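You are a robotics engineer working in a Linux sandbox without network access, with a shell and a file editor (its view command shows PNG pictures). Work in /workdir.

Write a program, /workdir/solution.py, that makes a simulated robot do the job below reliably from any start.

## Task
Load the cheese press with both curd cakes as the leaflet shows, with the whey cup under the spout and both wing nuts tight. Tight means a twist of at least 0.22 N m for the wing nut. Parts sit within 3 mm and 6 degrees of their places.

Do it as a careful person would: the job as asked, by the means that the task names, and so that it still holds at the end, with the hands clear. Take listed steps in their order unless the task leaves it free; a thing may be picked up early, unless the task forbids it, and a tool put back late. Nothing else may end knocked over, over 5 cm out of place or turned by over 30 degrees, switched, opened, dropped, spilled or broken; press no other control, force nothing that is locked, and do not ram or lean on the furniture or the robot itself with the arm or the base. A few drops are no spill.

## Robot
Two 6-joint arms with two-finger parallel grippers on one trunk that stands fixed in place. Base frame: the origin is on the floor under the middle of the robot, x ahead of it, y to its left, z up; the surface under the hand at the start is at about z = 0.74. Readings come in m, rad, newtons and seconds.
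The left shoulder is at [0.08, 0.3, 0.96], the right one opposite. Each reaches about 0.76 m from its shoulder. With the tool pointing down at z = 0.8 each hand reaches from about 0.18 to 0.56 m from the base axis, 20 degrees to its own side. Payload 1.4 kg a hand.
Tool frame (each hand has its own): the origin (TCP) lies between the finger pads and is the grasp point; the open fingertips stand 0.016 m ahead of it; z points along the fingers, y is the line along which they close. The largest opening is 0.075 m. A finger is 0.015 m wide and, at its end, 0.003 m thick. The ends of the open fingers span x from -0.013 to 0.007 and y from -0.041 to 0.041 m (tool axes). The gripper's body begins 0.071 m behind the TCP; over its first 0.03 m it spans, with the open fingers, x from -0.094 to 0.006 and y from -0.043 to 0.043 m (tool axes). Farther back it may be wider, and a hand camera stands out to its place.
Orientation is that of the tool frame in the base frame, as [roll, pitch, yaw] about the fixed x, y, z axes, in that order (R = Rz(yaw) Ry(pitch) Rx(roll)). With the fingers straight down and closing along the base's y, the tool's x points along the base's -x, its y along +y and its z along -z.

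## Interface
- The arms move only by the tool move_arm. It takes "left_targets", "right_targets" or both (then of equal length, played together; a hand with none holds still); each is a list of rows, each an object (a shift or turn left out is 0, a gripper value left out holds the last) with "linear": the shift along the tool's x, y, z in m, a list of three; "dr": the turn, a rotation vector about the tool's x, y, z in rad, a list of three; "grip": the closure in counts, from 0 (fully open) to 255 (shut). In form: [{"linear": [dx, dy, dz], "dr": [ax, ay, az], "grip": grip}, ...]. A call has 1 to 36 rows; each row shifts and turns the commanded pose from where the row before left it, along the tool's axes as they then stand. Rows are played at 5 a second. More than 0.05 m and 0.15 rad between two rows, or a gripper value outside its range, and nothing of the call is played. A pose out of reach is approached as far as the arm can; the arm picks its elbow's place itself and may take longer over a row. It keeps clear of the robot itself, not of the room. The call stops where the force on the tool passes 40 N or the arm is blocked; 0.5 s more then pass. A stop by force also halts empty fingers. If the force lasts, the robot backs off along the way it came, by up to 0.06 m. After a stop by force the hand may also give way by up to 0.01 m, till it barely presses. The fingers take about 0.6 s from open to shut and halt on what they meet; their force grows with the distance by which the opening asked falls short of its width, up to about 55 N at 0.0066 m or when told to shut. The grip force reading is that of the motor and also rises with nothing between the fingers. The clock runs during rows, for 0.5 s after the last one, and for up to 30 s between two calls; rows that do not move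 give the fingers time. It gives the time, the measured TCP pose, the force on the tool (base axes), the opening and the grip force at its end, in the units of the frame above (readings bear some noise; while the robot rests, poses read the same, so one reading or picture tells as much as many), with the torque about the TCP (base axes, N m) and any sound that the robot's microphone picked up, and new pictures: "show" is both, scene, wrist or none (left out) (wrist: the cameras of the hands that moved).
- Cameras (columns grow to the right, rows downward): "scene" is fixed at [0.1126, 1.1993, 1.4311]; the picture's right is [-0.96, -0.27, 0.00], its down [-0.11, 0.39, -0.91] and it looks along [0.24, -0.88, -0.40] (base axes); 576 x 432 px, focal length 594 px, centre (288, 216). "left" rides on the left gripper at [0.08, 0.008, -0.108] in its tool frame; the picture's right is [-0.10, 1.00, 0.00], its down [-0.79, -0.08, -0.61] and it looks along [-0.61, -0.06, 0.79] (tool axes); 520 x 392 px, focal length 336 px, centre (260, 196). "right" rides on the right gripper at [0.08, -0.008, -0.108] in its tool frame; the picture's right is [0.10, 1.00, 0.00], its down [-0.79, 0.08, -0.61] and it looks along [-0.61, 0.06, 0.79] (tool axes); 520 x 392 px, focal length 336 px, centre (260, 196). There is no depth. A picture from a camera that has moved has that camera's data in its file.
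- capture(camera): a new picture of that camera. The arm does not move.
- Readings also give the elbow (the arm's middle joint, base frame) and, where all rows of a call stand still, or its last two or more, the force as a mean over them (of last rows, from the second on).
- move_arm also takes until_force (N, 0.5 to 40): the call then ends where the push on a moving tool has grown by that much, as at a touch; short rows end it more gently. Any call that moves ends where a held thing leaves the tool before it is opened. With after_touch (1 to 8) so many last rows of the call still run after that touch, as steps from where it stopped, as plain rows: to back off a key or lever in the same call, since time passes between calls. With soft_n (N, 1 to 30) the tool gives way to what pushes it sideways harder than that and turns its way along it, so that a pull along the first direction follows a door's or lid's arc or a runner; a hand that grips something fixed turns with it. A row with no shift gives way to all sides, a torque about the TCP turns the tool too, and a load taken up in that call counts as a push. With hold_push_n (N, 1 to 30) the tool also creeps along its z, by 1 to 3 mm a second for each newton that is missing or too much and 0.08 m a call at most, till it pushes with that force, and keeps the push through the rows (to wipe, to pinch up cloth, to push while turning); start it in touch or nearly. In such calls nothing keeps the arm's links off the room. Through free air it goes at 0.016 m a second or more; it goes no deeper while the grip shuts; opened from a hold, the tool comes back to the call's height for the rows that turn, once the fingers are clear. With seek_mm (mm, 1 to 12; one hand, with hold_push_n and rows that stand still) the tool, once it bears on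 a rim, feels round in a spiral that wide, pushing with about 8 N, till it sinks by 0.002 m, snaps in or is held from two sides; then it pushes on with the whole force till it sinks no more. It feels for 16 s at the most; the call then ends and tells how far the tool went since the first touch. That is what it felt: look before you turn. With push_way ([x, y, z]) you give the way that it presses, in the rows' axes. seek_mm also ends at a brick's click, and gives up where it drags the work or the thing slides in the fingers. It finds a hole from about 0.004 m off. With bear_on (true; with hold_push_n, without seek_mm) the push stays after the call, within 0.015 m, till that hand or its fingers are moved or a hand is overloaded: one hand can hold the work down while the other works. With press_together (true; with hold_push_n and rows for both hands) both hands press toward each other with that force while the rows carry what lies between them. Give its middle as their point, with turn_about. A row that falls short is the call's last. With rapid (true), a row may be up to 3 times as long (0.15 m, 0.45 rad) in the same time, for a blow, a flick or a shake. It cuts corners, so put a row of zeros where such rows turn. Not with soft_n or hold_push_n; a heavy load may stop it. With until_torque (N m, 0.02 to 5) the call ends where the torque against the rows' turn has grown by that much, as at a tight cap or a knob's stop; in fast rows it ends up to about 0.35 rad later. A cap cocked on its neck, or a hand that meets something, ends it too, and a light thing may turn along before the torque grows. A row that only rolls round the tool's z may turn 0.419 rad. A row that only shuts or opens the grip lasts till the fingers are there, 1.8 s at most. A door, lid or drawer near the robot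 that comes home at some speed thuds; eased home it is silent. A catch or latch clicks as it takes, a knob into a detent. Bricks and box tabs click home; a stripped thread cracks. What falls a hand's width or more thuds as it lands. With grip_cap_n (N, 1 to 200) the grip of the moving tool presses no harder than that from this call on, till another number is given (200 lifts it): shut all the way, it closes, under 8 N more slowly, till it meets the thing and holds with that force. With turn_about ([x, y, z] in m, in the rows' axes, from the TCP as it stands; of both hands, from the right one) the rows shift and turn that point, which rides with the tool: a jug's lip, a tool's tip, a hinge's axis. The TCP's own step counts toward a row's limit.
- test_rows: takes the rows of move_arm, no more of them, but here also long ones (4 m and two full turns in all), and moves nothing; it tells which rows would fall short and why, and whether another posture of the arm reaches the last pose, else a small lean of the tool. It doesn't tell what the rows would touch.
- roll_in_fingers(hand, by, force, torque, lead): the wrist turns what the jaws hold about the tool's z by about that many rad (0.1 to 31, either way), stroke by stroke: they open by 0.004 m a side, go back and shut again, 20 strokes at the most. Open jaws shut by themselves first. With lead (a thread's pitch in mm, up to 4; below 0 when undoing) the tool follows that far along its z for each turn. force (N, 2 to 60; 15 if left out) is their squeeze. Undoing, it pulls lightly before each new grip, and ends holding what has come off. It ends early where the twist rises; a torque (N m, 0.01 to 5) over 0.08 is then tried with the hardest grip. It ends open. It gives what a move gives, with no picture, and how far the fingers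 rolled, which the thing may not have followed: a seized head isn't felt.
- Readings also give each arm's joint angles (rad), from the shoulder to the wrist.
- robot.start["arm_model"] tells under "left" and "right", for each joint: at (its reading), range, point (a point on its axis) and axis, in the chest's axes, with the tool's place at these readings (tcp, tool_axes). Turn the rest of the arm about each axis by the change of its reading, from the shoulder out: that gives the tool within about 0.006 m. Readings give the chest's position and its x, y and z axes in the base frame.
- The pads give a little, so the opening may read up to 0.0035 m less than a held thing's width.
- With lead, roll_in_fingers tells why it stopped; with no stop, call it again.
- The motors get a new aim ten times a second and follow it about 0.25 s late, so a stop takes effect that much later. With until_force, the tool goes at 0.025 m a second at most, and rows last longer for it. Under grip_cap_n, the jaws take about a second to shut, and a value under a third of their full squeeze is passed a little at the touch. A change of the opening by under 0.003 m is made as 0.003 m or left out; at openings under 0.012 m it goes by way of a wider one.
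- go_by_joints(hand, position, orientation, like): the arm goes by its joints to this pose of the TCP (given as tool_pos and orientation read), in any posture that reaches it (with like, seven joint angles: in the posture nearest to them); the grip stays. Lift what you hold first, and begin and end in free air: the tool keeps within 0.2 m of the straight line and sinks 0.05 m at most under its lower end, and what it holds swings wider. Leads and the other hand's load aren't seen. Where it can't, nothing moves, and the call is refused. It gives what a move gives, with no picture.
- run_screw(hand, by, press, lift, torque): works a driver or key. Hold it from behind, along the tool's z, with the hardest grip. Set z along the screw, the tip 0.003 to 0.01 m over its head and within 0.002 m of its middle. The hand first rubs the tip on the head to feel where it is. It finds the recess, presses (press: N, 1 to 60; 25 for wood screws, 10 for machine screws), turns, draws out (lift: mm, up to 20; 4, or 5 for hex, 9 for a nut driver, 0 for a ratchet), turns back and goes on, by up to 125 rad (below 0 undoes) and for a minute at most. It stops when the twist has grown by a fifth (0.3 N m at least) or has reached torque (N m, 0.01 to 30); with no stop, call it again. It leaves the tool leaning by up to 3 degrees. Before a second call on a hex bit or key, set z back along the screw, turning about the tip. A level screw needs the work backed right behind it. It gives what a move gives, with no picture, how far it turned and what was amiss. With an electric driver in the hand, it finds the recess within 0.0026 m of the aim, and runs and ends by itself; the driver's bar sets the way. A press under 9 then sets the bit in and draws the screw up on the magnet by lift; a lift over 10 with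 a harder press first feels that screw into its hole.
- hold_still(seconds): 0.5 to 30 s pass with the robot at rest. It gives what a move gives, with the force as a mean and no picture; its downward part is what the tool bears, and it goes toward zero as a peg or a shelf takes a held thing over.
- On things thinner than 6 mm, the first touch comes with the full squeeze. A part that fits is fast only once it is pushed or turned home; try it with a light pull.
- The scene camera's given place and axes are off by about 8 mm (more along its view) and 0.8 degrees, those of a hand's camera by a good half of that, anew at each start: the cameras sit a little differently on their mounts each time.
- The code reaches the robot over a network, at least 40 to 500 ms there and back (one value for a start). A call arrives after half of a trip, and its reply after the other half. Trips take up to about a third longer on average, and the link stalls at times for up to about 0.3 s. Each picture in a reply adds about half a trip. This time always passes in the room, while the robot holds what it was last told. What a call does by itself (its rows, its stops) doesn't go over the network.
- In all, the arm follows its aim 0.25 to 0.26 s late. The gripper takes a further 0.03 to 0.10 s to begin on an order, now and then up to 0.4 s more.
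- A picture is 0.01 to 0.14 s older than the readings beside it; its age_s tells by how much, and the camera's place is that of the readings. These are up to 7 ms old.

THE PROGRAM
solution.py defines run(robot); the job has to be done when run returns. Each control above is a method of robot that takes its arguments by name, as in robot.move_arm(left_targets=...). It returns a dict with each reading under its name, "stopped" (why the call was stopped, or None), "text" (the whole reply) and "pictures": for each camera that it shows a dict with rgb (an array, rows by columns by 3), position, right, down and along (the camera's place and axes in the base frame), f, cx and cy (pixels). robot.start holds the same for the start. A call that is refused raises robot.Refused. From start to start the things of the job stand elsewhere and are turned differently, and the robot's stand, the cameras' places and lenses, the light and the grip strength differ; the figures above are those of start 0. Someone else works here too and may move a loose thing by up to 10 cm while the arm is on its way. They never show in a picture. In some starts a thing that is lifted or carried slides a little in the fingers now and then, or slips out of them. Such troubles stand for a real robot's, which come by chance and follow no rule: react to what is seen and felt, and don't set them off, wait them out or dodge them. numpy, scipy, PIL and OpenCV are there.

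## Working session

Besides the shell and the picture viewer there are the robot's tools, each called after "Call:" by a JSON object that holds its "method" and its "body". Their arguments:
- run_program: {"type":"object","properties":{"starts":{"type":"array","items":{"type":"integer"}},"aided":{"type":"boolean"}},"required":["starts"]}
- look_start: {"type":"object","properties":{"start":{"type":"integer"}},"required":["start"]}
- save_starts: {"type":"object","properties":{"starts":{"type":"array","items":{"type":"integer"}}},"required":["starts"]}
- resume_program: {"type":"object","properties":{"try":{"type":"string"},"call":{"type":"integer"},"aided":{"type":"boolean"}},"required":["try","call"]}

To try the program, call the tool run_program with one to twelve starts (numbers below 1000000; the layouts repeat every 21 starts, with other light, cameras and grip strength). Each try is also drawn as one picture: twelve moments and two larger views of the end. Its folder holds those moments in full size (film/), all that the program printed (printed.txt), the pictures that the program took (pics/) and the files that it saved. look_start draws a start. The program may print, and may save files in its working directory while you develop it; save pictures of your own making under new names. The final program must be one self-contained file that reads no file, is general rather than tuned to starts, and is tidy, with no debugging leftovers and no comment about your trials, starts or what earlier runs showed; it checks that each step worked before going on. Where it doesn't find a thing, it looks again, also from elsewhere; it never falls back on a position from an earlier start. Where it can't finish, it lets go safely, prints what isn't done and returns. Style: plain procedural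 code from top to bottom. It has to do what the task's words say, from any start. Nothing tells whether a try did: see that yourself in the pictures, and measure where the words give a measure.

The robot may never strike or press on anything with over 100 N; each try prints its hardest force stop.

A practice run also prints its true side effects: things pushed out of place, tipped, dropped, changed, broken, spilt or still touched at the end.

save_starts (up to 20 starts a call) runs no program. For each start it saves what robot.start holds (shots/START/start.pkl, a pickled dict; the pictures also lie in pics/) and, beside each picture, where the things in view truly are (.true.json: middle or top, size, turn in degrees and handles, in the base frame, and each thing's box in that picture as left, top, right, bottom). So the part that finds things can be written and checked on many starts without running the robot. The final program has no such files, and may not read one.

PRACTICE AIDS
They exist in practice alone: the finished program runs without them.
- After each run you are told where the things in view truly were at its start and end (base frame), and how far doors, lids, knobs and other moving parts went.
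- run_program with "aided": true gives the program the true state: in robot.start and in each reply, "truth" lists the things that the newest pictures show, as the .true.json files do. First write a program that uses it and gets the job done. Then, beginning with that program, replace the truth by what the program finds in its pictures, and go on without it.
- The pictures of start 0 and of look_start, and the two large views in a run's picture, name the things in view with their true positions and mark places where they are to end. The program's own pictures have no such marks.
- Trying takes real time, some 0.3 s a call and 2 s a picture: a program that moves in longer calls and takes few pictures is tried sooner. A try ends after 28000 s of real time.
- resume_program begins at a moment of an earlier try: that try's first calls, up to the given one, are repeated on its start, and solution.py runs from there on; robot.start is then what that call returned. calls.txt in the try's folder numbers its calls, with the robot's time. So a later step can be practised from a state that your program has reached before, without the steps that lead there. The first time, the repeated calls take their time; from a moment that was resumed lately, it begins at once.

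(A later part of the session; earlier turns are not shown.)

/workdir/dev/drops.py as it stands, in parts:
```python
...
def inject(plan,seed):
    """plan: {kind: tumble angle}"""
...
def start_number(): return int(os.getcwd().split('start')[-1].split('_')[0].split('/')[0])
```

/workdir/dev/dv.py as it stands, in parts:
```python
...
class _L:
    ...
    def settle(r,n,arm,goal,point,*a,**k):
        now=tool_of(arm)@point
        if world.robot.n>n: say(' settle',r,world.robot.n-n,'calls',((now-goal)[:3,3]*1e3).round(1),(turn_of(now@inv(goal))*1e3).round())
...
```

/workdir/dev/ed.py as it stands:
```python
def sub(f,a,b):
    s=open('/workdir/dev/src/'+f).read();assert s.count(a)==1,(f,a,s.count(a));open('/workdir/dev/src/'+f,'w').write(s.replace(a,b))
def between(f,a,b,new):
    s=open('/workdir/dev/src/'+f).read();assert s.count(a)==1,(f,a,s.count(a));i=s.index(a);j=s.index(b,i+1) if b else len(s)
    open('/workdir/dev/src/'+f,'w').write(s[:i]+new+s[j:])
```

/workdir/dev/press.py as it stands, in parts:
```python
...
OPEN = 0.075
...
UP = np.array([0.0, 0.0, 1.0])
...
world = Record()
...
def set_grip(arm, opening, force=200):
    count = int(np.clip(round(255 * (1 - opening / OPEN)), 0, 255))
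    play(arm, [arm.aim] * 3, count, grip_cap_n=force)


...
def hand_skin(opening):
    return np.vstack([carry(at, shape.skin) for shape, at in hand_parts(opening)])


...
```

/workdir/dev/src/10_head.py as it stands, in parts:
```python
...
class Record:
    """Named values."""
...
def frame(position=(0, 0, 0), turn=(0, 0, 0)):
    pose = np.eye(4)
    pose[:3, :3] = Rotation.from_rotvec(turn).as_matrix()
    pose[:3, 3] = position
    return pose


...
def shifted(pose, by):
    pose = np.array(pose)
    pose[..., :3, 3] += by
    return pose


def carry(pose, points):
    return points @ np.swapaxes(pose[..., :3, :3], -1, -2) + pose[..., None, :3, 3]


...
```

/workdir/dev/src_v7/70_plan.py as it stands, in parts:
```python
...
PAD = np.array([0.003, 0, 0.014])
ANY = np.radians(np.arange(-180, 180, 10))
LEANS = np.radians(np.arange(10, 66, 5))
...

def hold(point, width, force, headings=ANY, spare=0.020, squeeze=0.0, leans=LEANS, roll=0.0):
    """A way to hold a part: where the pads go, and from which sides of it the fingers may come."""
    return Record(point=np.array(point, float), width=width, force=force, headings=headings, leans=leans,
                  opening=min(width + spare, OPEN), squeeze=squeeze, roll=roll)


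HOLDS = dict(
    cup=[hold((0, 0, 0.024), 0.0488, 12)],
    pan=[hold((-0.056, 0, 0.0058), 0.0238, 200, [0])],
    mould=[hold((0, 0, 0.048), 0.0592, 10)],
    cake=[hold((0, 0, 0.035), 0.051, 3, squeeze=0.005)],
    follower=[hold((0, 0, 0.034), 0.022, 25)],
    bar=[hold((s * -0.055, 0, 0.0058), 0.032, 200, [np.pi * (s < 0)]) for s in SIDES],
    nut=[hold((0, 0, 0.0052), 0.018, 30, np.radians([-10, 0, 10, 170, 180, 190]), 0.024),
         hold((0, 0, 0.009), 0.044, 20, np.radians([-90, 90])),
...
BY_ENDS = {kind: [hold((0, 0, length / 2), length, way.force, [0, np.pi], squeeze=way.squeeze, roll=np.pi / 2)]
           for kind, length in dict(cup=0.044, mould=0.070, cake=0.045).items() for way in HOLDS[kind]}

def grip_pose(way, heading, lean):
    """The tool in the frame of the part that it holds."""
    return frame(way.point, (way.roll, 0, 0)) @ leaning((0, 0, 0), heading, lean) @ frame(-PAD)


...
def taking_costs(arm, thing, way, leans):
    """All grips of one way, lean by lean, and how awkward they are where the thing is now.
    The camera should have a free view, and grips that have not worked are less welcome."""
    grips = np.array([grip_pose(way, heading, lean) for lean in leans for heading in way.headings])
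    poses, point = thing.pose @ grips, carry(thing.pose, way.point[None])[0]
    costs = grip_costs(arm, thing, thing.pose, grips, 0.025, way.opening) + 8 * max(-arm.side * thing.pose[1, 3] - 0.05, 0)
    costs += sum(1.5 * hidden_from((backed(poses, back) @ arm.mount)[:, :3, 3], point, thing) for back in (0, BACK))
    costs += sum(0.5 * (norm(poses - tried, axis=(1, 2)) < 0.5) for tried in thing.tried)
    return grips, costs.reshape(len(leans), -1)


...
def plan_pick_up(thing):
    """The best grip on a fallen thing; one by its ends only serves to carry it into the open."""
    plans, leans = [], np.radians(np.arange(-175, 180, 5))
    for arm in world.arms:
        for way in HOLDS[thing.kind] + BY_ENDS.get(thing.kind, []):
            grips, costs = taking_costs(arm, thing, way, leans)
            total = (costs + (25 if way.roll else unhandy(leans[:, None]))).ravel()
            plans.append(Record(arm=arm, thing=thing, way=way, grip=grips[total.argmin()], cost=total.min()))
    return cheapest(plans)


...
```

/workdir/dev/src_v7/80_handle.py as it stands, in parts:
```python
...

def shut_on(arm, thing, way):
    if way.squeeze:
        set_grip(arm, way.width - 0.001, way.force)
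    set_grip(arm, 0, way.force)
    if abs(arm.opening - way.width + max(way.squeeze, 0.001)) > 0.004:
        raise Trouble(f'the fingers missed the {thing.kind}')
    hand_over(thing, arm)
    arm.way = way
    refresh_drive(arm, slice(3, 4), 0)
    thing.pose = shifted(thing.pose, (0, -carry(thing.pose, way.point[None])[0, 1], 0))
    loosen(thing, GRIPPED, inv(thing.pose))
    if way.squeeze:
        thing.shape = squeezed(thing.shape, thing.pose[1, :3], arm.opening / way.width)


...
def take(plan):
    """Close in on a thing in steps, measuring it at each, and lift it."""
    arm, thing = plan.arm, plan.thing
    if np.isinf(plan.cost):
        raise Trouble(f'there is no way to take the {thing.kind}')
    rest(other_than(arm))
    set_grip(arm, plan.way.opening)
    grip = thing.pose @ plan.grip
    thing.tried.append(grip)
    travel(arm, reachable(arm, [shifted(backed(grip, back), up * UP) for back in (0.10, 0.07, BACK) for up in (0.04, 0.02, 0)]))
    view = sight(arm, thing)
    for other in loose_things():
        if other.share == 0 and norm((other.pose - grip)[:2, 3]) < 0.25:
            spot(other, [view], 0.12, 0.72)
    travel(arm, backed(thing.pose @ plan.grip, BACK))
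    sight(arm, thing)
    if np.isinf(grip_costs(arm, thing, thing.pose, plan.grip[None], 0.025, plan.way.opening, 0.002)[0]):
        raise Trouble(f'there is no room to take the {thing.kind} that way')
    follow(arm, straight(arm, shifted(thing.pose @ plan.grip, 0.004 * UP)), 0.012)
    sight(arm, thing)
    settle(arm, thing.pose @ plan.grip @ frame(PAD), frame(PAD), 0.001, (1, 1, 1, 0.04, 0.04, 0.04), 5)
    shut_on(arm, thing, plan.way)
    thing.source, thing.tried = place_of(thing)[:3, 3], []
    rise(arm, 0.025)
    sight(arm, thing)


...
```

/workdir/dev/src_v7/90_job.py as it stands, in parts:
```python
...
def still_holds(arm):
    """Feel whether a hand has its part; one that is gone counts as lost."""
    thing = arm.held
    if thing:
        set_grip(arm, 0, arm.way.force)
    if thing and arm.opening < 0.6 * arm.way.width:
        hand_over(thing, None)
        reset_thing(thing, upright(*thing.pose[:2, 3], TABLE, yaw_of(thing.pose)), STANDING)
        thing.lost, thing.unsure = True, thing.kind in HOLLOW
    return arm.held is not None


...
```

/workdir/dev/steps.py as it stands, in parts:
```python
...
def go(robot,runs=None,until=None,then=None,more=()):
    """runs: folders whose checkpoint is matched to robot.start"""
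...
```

```bash
cd /workdir; cat dev/drops.py dev/steps.py; cat dev/src/47_fallen.py | sed -n 1,166p
```

```text
# development only: lets parts fall on purpose, to practise the recovery
from steps import *
def inject(plan,seed):
    """plan: {kind: tumble angle}"""
    rnd=np.random.default_rng(seed);t0=P.travel
    def travel(arm,pose):
        t=arm.held
        if t and t.kind in plan and plan[t.kind] and tilt_of(place_of(t))<0.2:
            frac,tumble=plan[t.kind].pop(0)
            route=plan_route(arm,solve_joints(arm,pose)[0][0],0.022)
            if route is not None:
                pts=np.vstack([joints_of(arm),route]);L=np.r_[0,np.cumsum(norm(np.diff(chain(arm,pts)[0][:,:3,3],axis=0),axis=1))]
                k=min(np.searchsorted(L,frac*L[-1]),len(L)-1);q=pts[k-1]+(pts[k]-pts[k-1])*(frac*L[-1]-L[k-1])/(L[k]-L[k-1])
                follow(arm,list(pts[1:k])+[q])
                if tumble:
                    now=tool_of(arm);c=[shifted(now,up*UP)@frame(turn=(0,s*tumble,0)) for up in (0,0.02,0.04,0.07) for s in (rnd.choice([1,-1])*np.array([1,-1]))]
                    try: t0(arm,reachable(arm,c))
                    except Trouble: pass
                say('DROP',tell(t));play(arm,[arm.aim]*4,0)
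                raise Slipped('test drop')
        return t0(arm,pose)
    P.travel=travel
def start_number(): return int(os.getcwd().split('start')[-1].split('_')[0].split('/')[0])
from dv import *
import glob,resource
def go(robot,runs=None,until=None,then=None,more=()):
    """runs: folders whose checkpoint is matched to robot.start"""
    try:
        first=0
        if robot.start['time']>0:
            key=lambda r:np.r_[r['left_joint angles'],r['right_joint angles'],1e-4*r['time']]
            d,f=min((np.abs(key(pickle.load(open(f,'rb'))['reading'])-key(robot.start)).max(),f) for r in runs for f in glob.glob(f'/workdir/runs/{r}/ck_*.pkl'))
            restore(robot,f);first=int(f.split('ck_')[1][:2])+1 if then is None else then;say('resumed',f,d)
        else: begin(Logged(robot))
        trace()
        S=list(P.STEPS)+list(more)
        for k,(name,f,*a) in enumerate(S):
            if k<first: continue
            if not P.insist(f,*a): say('NOT DONE',name);break
            checkpoint('%02d'%k)
            if k==until: break
        else: say('ALL DONE')
        if until is None: P.insist(P.withdraw)
    except Exception as e:
        import traceback;tb=traceback.extract_tb(e.__traceback__);say('CRASH',repr(e),[f'{f.name}:{f.lineno}' for f in tb[1:]])
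    finally:
        u=resource.getrusage(0);say(' END cpu',round(u.ru_utime),'MB',u.ru_maxrss//1000);world.robot.save()
# ---------------------------------------------------------------- searching for what has fallen

TUMBLED = np.array([0.003, 0.003, 0.003, 0.1, 0.1, 0.1])
ON_SIDE = dict(cup=90, mould=90, cake=90, follower=110, nut=125)  # tilts, in degrees
HOLLOW = ('cup', 'mould')
TILE = 44


def attitudes(kind):
    """The ways in which a dropped part may come to rest, with its middle at the origin."""
    shape = SHAPES[kind]
    if kind in ON_SIDE:
        tilts = [(angle, 0, 0) for angle in sorted({0, 22, 44, 66, 90, ON_SIDE[kind], 180 * (kind != 'cake')})]
    else:
        tilts = [(0, angle, 0) for angle in (0, 8, 16, 26)]
    yaws = np.linspace(0, 2 * np.pi, int(650 * np.max(shape.high - shape.middle)) + 4, endpoint=False)
    return [upright(0, 0, 0, yaw) @ frame(turn=np.radians(tilt)) @ frame(-shape.middle) for tilt in tilts
            for yaw in (yaws if PATTERNS[kind].period or tilt[0] % 180 else [0])]


def cells_of(points):
    """Indices of the cells of the plan under some points."""
    cells = np.round((points[..., :2] - PLAN[0, 0]) / CELL).astype(int)
    return tuple(np.moveaxis(np.clip(cells, 0, np.subtract(PLAN.shape[:2], 1)), -1, 0))


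def relief(apart_from):
    """How high the table, or what stands on it, reaches in each cell of the plan: as it is, and with hollows filled."""
    heights = np.full(PLAN.shape[:2], TABLE, np.float32)
    for thing in known_things(apart_from):
        points = carry(thing.pose, np.vstack([thing.shape.skin, thing.shape.points]))
        np.maximum.at(heights, cells_of(points), points[:, 2])
    heights[heights > TABLE + ROD_TOP - 0.01] = TABLE
    return [cv2.morphologyEx(heights, cv2.MORPH_CLOSE, cv2.getStructuringElement(cv2.MORPH_ELLIPSE, (size, size)))
            for size in (5, 21)]


def unexplained(view, apart_from):
    """The edges of a view, less clutter and less those of known things, and where the hand leaves it free."""
    known = np.zeros(view.maps.shape[1:], np.uint8)
    for thing in known_things(apart_from):
        seen = inv(camera_of(view)) @ thing.pose
        points, ways = visible_edges(view, thing.shape, seen, blockers(view, thing, False))
        pixels, normals, _ = image_edges(view, seen, points, ways)
        known[(way_index(normals), *np.round(pixels).astype(int).T[::-1])] = 1
    known = [cv2.dilate(layer, np.ones((9, 9))) for layer in known | np.roll(known, 1, 0) | np.roll(known, -1, 0)]
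    edges = view.maps[1] / np.float32(255)
    edges = (edges - 0.7 * np.roll(edges, WAYS // 2, 0)) * (1 - np.array(known))
    free = np.pad(np.ones(view.size[::-1] - 2, np.uint8), 1)
    for shape, at in hand_parts(view.opening)[:3]:
        corners = project(view, carry(inv(mount_of(view.arm)) @ at, shape.skin))
        cv2.fillConvexPoly(free, cv2.convexHull(corners.astype(np.int32)), 0)
    return Record(view=view, from_base=inv(camera_of(view)), free=cv2.erode(free, np.ones((7, 7))),
                  edges=np.array([cv2.GaussianBlur(cv2.dilate(layer, np.ones((3, 3))), (0, 0), 1.3) for layer in edges]))


def pixels_at(scan, points):
    """Rows and columns at which points of the base frame show."""
    pixels = np.clip(np.round(project(scan.view, carry(scan.from_base, points))), 0, scan.view.size - 1)
    return tuple(np.moveaxis(pixels.astype(int), -1, 0)[::-1])


def match_tile(cells, heights, filled, attitude, thing, scans):
    """Drop a thing in one attitude on some cells; gives the pose that the pictures bear out best."""
    skin = carry(attitude, thing.shape.skin[::len(thing.shape.skin) // 150 + 1])
    level = (heights[cells_of(cells[:, None] + skin[:, :2])] - skin[:, 2]).max(1)
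    places = np.vstack([np.c_[cells, level - sunk][level - sunk + skin[:, 2].min() > TABLE - 0.001]
                        for sunk in (0, 0.006, 0.012)])
    middle, matched, tinted, count = shifted(attitude, np.median(places, axis=0)), 0, 0, 25
    for scan in scans:
        points, ways = visible_edges(scan.view, thing.shape, scan.from_base @ middle, [], whole=True)
        points, ways = [a[np.linspace(0, len(a) - 1, 48).astype(int)] for a in (points, ways)]
        way = way_index(image_edges(scan.view, scan.from_base @ middle, points, ways)[1])
        outer, inner = [places[:, None] + size * carry(attitude, points) for size in (1, 0.6)]
        at = pixels_at(scan, outer)
        shown = scan.free[at] * (outer[..., 2] > filled[cells_of(outer)] - 0.003)
        matched += (scan.edges[(way, *at)] * shown).sum(1)
        tinted += (scan.view.colours[PATTERNS[thing.kind].colour][pixels_at(scan, inner)] / 255 * shown).sum(1)
        count = count + shown.sum(1)
    score = matched / count * (0.3 + tinted / count)
    return score.max(), shifted(attitude, places[score.argmax()])


def within_reach(points):
    return cdist(points[:, :2], [arm.base[:2] for arm in world.arms]).min(1) < 0.65


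def gap_to_others(thing, pose):
    points = carry(pose, thing.shape.skin)
    return min(distance(other.shape, carry(inv(other.pose), points)).min() for other in known_things(thing))


def can_rest(thing, pose):
    """Whether a thing could stay in a pose within reach: against others, or else flat on the table."""
    gap, height = gap_to_others(thing, pose), carry(pose, thing.shape.skin)[:, 2].min() - TABLE
    flat = np.abs(np.degrees(tilt_of(pose)) - (0, 90, ON_SIDE.get(thing.kind, 0), 180)).min() < 12 and height < 0.007
    return min(gap, height) > -0.007 and (flat or gap < 0.005) and within_reach(pose[None, :3, 3])[0]


def weigh_pose(views, thing, pose):
    """Fit one pose to the nearest views; its evidence is how many more edges match than would by chance."""
    views = sorted(views, key=lambda view: norm(camera_of(view)[:3, 3] - pose[:3, 3]))
    for spread in (TUMBLED, TUMBLED / 2):
        prior, evidence, used = np.diag(np.square(spread)), 0, 0
        for view in views:
            seen = inv(camera_of(view)) @ pose
            fit = used < 4 and fit_edges(view, thing.shape, seen, prior + 16 * MISFIT, blockers(view, thing, False))
            if fit:
                evidence, used = evidence + fit.count * (fit.share - 0.48), used + 1
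            if fit and fit.share > 0.45:
                gain = prior @ inv(np.eye(6) + fit.info @ (prior + 16 * MISFIT))
                prior, pose = prior - gain @ fit.info @ prior, pose @ frame(*(gain @ fit.pull).reshape(2, 3))
    return Record(evidence=evidence if evidence < 0 or can_rest(thing, pose) else evidence / 3, pose=pose)


def search_fallen(views, thing, likely):
    """Poses for a thing that may lie anyhow on the table, on other things or at some likely places; the best first."""
    (heights, filled), scans, found = relief(thing), [unexplained(view, thing) for view in views], []
    for i, j in np.ndindex(PLAN.shape[0] // TILE + 1, PLAN.shape[1] // TILE + 1):
        cells = PLAN[i * TILE:(i + 1) * TILE:2, j * TILE:(j + 1) * TILE:2].reshape(-1, 2)
        cells = cells[within_reach(cells)]
        points = np.c_[cells, filled[cells_of(cells)] + 0.01]
        worth = [scan.free[pixels_at(scan, points)] @ np.clip(1.4 - 2 * norm(carry(scan.from_base, points), axis=1), 0, 1)
                 for scan in scans]
        best = [scans[k] for k in np.argsort(worth)[::-1][:3] if worth[k] > 40]
        if best:
            matches = [match_tile(cells, heights, filled, attitude, thing, best) for attitude in attitudes(thing.kind)]
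            found += sorted(matches, key=lambda match: -match[0])[:16]
    starts = likely + [pose for _, pose in sorted(found, key=lambda match: -match[0])[:48]]
    places, random = [Record(evidence=0, pose=thing.pose)], np.random.default_rng(0)
    middle = frame(thing.shape.middle)
    for _ in range(4):
        places = sorted(places + [weigh_pose(views, thing, pose) for pose in starts], key=lambda place: -place.evidence)
        starts = [place.pose @ middle @ frame(*random.normal(0, TUMBLED * (1, 1, 1, 2, 2, 2)).reshape(2, 3)) @ inv(middle)
                  for place in places[:4] * 4]
    return places


def end_votes(view, thing):
    """Votes on whether a hollow part is the way round it is thought to be, from the end that faces the camera.
    Its floor is evenly shaded, unless a shadow crosses it; its mouth never is."""
    seen, (radius, _, top) = inv(camera_of(view)) @ thing.pose, thing.shape.high
    eye = inv(seen)[:3, 3]
    mouth = eye[2] > top / 2
    rings = np.array([carry(seen, circle(0, 0, size, top * mouth)) for size in (radius - 0.0023, 0.3 * radius)])
    shown = in_picture(view, project(view, rings), 3).all(0)
    for shape, at, margin in blockers(view, thing):
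        shown &= ~covered(shape, carry(inv(at), rings[0]), inv(at)[:3, 3], margin)
    if shown.sum() < 20 or abs(unit(eye - top * mouth * UP)[2]) < 0.4:
        return []
    edge, middle = np.log(10 + cv2.remap(view.image, project(view, rings[:, shown]).astype(np.float32), None, cv2.INTER_LINEAR))
    return [mouth] if np.median(norm(edge - middle, axis=1)) > 0.1 else [not mouth] * 2


def search_fingers(view, thing):
    """Find a held thing that has swivelled between the pads."""
    arm, spread = thing.holder, np.r_[0.003, 0.003, 0.003, 0.06, 0.06, 0.06]
    poses = [frame(PAD, (0, angle, 0)) @ frame(-PAD) @ thing.pose for angle in np.arange(-1.65, 1.7, 0.15)]
    fits = [fit_edges(view, thing.shape, inv(mount_of(arm)) @ pose, np.diag(spread ** 2), blockers(view, thing))
            for pose in poses]
    best = max(filter(None, fits), key=lambda fit: fit.count * (fit.share - 0.48), default=None)
    if best and best.share > 0.6:
        reset_thing(thing, mount_of(arm) @ best.pose, spread / 2, arm)
        measure(view, thing, 0.5)
```

```bash
cd /workdir; python3 - <<'EOF'
import sys; sys.path.insert(0,'dev')
from ed import *
f='70_plan.py'
sub(f,'''def hold(point, width, force, headings=ANY, spare=0.020, squeeze=0.0, leans=LEANS, roll=0.0):
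    """A way to hold a part: where the pads go, and from which sides of it the fingers may come."""
    return Record(point=np.array(point, float), width=width, force=force, headings=headings, leans=leans,
                  opening=min(width + spare, OPEN), squeeze=squeeze, roll=roll)


''','''def hold(point, width, force, headings=ANY, spare=0.020, squeeze=0.0, leans=LEANS, roll=0.0, shy=0.0):
    """A way to hold a part: where the pads go, and from which sides of it the fingers may come.
    A shy hold stops short at first, and then the fingertips go down to what the part lies on."""
    return Record(point=np.array(point, float), width=width, force=force, headings=headings, leans=leans,
                  opening=min(width + spare, OPEN), squeeze=squeeze, roll=roll, shy=shy)


BY_HUB = hold((0, 0, 0.0052), 0.018, 30, np.radians([-10, 0, 10, 170, 180, 190]), 0.024)
BY_WINGS = hold((0, 0, 0.009), 0.044, 20, np.radians([-90, 90]))
BY_WING_TIPS = hold((0, 0, 0.0144), 0.043, 20, np.radians([-100, -90, -80, 80, 90, 100]),
                    leans=np.radians(np.arange(60, 111, 5)), shy=0.003)
''')
sub(f,"0.051, 3, squeeze=0.005)]","0.051, 5, squeeze=0.0065)]")
between(f,"    nut=[hold((0, 0, 0.0052)","\n\ndef grip_pose",'''    nut=[BY_HUB, BY_WINGS, BY_WING_TIPS])
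PICK_UPS = dict(HOLDS, nut=[BY_HUB, BY_WING_TIPS], **{
    kind: [way, hold((0, 0, length / 2), length, way.force, [0, np.pi], squeeze=way.squeeze, roll=np.pi / 2)]
    for kind, length in dict(cup=0.044, mould=0.070, cake=0.045).items() for way in HOLDS[kind]})
''')
sub(f,"@ frame(-PAD)\n\n\ndef backed","@ frame(-PAD - way.shy * UP)\n\n\ndef backed")
sub(f,"for way in HOLDS[thing.kind] + BY_ENDS.get(thing.kind, []):","for way in PICK_UPS[thing.kind]:")
sub(f,'''    return grips, costs.reshape(len(leans), -1)
''','''    if way.shy:
        costs += 40 * (np.abs(poses[:, 2, 1]) - np.abs(poses[:, 2, 1]).min())
    return grips, costs.reshape(len(leans), -1)
''')
sub(f,"    The camera should have a free view, and grips that have not worked are less welcome.\"\"\"",
"    The camera should have a free view, grips that have not worked are less welcome,\n    and fingertips that go all the way down should stand level.\"\"\"")
f='80_handle.py'
sub(f,'''def shut_on(arm, thing, way):
    if way.squeeze:
        set_grip(arm, way.width - 0.001, way.force)
    set_grip(arm, 0, way.force)
    if abs(arm.opening - way.width + max(way.squeeze, 0.001)) > 0.004:
''','''def shut(arm, way):
    """Shut the fingers, on soft food only to a set opening; tells whether they press on something."""
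    set_grip(arm, way.width - way.squeeze if way.squeeze else 0, way.force)
    return arm.opening > 0.6 * way.width and (world.reading[arm.name + '_grasp_force'] > 0.8 or not way.squeeze)


def shut_on(arm, thing, way):
    if way.squeeze:
        set_grip(arm, way.width - 0.001, way.force)
    if not shut(arm, way) or abs(arm.opening - way.width + max(way.squeeze, 0.001)) > 0.004:
''')
sub(f,'''    settle(arm, thing.pose @ plan.grip @ frame(PAD), frame(PAD), 0.001, (1, 1, 1, 0.04, 0.04, 0.04), 5)
''','''    goal, weights = thing.pose @ plan.grip @ frame(PAD), (1, 1, 1, 0.04, 0.04, 0.04)
    settle(arm, goal, frame(PAD), 0.001, weights, 5)
    if plan.way.shy:
        set_grip(arm, plan.way.width + 0.007)
        gap = carry(goal @ frame(-PAD), hand_skin(arm.opening))[:, 2].min() - carry(thing.pose, thing.shape.skin)[:, 2].min()
        settle(arm, shifted(goal, -min(gap + 0.001, 0.009) * UP), frame(PAD), 0.001, weights, 3, free=False)
''')
f='90_job.py'
sub(f,'''    if thing:
        set_grip(arm, 0, arm.way.force)
    if thing and arm.opening < 0.6 * arm.way.width:
''','''    if thing and not shut(arm, arm.way):
''')
EOF
sh dev/build.sh; sed -n 1,45p dev/src/70_plan.py; grep -n "BY_ENDS\|hold(" dev/src/*.py dev/*.py | grep -v "^dev/press\|^dev/src/70\|fallback" | cut -c1-150; cat dev/t_smoke.py; cat dev/wrap_plain.py
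```

```text
# ---------------------------------------------------------------- choosing grips

PAD = np.array([0.003, 0, 0.014])
ANY = np.radians(np.arange(-180, 180, 10))
LEANS = np.radians(np.arange(10, 66, 5))
BACK = 0.045
TIPS_BACK = 0.42  # a part that is let go with less tilt ends upright


def hold(point, width, force, headings=ANY, spare=0.020, squeeze=0.0, leans=LEANS, roll=0.0, shy=0.0):
    """A way to hold a part: where the pads go, and from which sides of it the fingers may come.
    A shy hold stops short at first, and then the fingertips go down to what the part lies on."""
    return Record(point=np.array(point, float), width=width, force=force, headings=headings, leans=leans,
                  opening=min(width + spare, OPEN), squeeze=squeeze, roll=roll, shy=shy)


BY_HUB = hold((0, 0, 0.0052), 0.018, 30, np.radians([-10, 0, 10, 170, 180, 190]), 0.024)
BY_WINGS = hold((0, 0, 0.009), 0.044, 20, np.radians([-90, 90]))
BY_WING_TIPS = hold((0, 0, 0.0144), 0.043, 20, np.radians([-100, -90, -80, 80, 90, 100]),
                    leans=np.radians(np.arange(60, 111, 5)), shy=0.003)
HOLDS = dict(
    cup=[hold((0, 0, 0.024), 0.0488, 12)],
    pan=[hold((-0.056, 0, 0.0058), 0.0238, 200, [0])],
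    mould=[hold((0, 0, 0.048), 0.0592, 10)],
    cake=[hold((0, 0, 0.035), 0.051, 5, squeeze=0.0065)],
    follower=[hold((0, 0, 0.034), 0.022, 25)],
    bar=[hold((s * -0.055, 0, 0.0058), 0.032, 200, [np.pi * (s < 0)]) for s in SIDES],
    nut=[BY_HUB, BY_WINGS, BY_WING_TIPS])
PICK_UPS = dict(HOLDS, nut=[BY_HUB, BY_WING_TIPS], **{
    kind: [way, hold((0, 0, length / 2), length, way.force, [0, np.pi], squeeze=way.squeeze, roll=np.pi / 2)]
    for kind, length in dict(cup=0.044, mould=0.070, cake=0.045).items() for way in HOLDS[kind]})


def grip_pose(way, heading, lean):
    """The tool in the frame of the part that it holds."""
    return frame(way.point, (way.roll, 0, 0)) @ leaning((0, 0, 0), heading, lean) @ frame(-PAD - way.shy * UP)


def backed(pose, by):
    return pose @ frame((0, 0, -by))


def grip_costs(arm, thing, place, grips, rise, opening, slack=0.0):
    """How awkward each grip is where the thing stands at a place, comes from above or goes up.
    There may be many places for one grip instead."""
dev/src/84_bar.py:3:FLAT = hold((0.080, 0, 0.008), 0.016, 200, spare=0.026)
# smoke test of the traced program on a logged run
from rp import *
import sys
run,ck,n=sys.argv[1],int(sys.argv[2]),int(sys.argv[3])
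trace(False)
d=pickle.load(open(f'/workdir/runs/{run}/ck_{ck:02d}.pkl','rb'))
replay(run,ck,d['calls']+n)
import sys; sys.path.insert(0,'/workdir/dev')
from steps import *
def run(robot):
    go(robot,[])
```

```bash
cd /workdir/dev; grep "CHECKPOINT 11" ../runs/039_start46/trace.txt; cat rp.py; timeout 500 python3 t_smoke.py 039_start46 11 335 2>&1 | grep "STROKE\|SCREW\|Error\|Trace" | tail -12 | cut -c1-150
```

```text
[471 t=858 w=1389] CHECKPOINT 11
# offline replay of a logged run from a checkpoint (code must make the same kinds of calls)
from dv import *
import glob
from PIL import Image
class Stop(Exception): pass
class Replay:
    class Refused(Exception): pass
    def __init__(s,run,n,stop=None):
        s.d=f'/workdir/runs/{run}';s.L=pickle.load(open(s.d+'/log.pkl','rb'));s.start=s.L[0][2];s.stop=stop
        s.off=first_call(run);s.n=n;s.t0=time.time()
        s.files=sorted(f for f in glob.glob(s.d+'/pics/*.png') if not f.split('/')[-1].startswith('000_'))
        s.files.sort(key=lambda f:int(f.split('/')[-1].split('_')[0]))
        caps=[k for k,(m,_,_) in enumerate(s.L) if m=='capture'];s.pic=dict(zip(caps,s.files[len(s.files)-len(caps):]))
    def reply(s,n):
        k=n-s.off;m,kw,r=s.L[k];r=dict(r)
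        if m=='capture': r['pictures']={kw['camera']:{**r['pictures'][kw['camera']],'rgb':np.array(Image.open(s.pic[k]).convert('RGB'))}}
        if r.get('truth'): world.truth=r['truth']
        return m,kw,r
    def __getattr__(s,name):
        def call(**kw):
            if s.n==s.stop: raise Stop
            s.n+=1;m,kw0,r=s.reply(s.n)
            if m!=name or (m=='capture' and kw!=kw0): raise Stop(f'diverged at {s.n}: {name} vs {m}')
            return r
        return call
def first_call(run):
    l=open(f'/workdir/runs/{run}/trace.txt').readline()
    return int(l[1:].split()[0]) if 'resumed' in l else 0
def replay(run,ck,stop,src=None):
    class R: start=None;Refused=Exception
    R.start=pickle.load(open(f'/workdir/runs/{run}/log.pkl','rb'))[0][2]
    if ck is None: begin(Replay(run,0,stop));k0=0
    else: restore(R,f'/workdir/runs/{src or run}/ck_{ck:02d}.pkl');world.robot=Replay(run,world.robot.n,stop);k0=ck+1
    try:
        for name,f,*a in P.STEPS[k0:]: P.insist(f,*a)
    except Stop as e:
        if e.args: print(e)
def next_view(n=None):
    r=world.robot;r.stop=None
    m,kw,d=r.reply(r.n+1);r.n+=1;assert m=='capture',m
    return make_view(world.arms[kw['camera']=='right'],d['pictures'][kw['camera']])
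def cam_sigma(view,thing):
    seen=inv(camera_of(view))@place_of(thing);tw=camera_twists(view.arm,seen,thing_twists(thing));return seen,tw,tw@world.cov@tw.T
[678 t=1451 w=25]  SCREW (-1, np.float64(0.1881794846816961)) (False, np.True_)
[694 t=1492 w=28]  STROKE l [ 0.   -3.12] 0.0022 nut est [536.8 159.5 939.2] yaw -64.4 tilt 0.1 | true [538. 150. 938.] yaw 114.0 tilt 0
[706 t=1518 w=29]  STROKE l [ 0.06 -0.35] 0.0021 nut est [536.9 160.1 939.1] yaw -84.2 tilt 0.1 | true [538. 150. 937.] yaw 94.0 tilt 0
[715 t=1547 w=30]  STROKE l [ 0.   -2.85] 0.0015 nut est [536.9 160.1 938.5] yaw 112.6 tilt 0.0 | true [538. 150. 937.] yaw -69.0 tilt 0
[716 t=1551 w=30]  SCREW (1, np.float64(0.18784459048147503)) (False, np.True_)
[737 t=1600 w=33]  STROKE r [ 0.   -3.12] 0.0012 nut est [540.3 -40.7 937.9] yaw 158.3 tilt 0.1 | true [538. -50. 937.] yaw -23.0 tilt 0
[738 t=1604 w=33]  SCREW (-1, np.float64(0.18753517692392382)) (False, np.True_)
[756 t=1649 w=35]  STROKE l [ 0.   -3.13] 0.0011 nut est [536.8 159.7 938. ] yaw -66.4 tilt 0.1 | true [538. 150. 936.] yaw 112.0 tilt 0
[769 t=1683 w=37]  STROKE l [ 0.   -3.16] 0.0008 nut est [536.8 159.6 937.8] yaw 112.8 tilt 0.1 | true [538. 150. 936.] yaw -68.0 tilt 0
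[770 t=1687 w=37]  SCREW (1, np.float64(0.1871313171661043)) (False, np.True_)
[792 t=1738 w=39]  STROKE r [ 0.   -3.12] 0.0005 nut est [540.4 -40.7 937.3] yaw -20.7 tilt 0.1 | true [538. -50. 936.] yaw 158.0 tilt 0
[793 t=1742 w=39]  SCREW (-1, np.float64(0.18680440436958942)) (False, np.True_)
```

```bash
cd /workdir/dev; timeout 560 python3 t_smoke.py 039_start46 11 465 2>&1 | grep "STROKE\|SCREW\|Error\|Trace\|diverged" | tail -8 | cut -c1-150; cd ..; cat > solution.py <<'EOF'
import sys; sys.path.insert(0,'/workdir/dev')
from drops import *
def run(robot):
    n=start_number();r=np.random.default_rng(n)
    P.STEPS[:]=[P.STEPS[0],P.STEPS[10]]
    inject(dict(nut=[(r.uniform(0.25,0.55),r.uniform(0.8,1.4)),(r.uniform(0.25,0.55),r.uniform(0.8,1.4))]),n)
    go(robot,[])
EOF
```

```text
[830 t=1826 w=44]  SCREW (1, np.float64(0.18645984068745622)) (False, np.True_)
[843 t=1856 w=47]  STROKE r [ 0.   -0.94] 0.0006 nut est [540.4 -40.8 937.3] yaw -74.7 tilt 0.1 | true [538. -50. 936.] yaw 105.0 tilt 0
[866 t=1906 w=48]  STROKE r [ 0.   -2.17] 0.0004 nut est [540.4 -40.7 937.1] yaw 160.9 tilt 0.1 | true [538. -50. 936.] yaw -21.0 tilt 0
[882 t=1940 w=49]  STROKE r [ 1.81 -0.75] 0.0005 nut est [540.3 -40.6 937.2] yaw 117.6 tilt 0.1 | true [538. -50. 936.] yaw -61.0 tilt 0
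[883 t=1944 w=49]  SCREW (-1, np.float64(0.18611653158292293)) (np.True_, np.True_)
[900 t=1982 w=51]  STROKE l [ 0.43 -0.04] 0.0007 nut est [536.8 159.6 937.6] yaw -59.6 tilt 0.0 | true [538. 150. 936.] yaw 120.0 tilt 0
[911 t=2006 w=52]  STROKE l [0.49 0.  ] 0.0007 nut est [537.  160.3 937.5] yaw -59.4 tilt 0.0 | true [538. 150. 936.] yaw 120.0 tilt 0
[912 t=2012 w=52]  SCREW (1, np.float64(0.18412300357117684)) (np.True_, np.False_)
```

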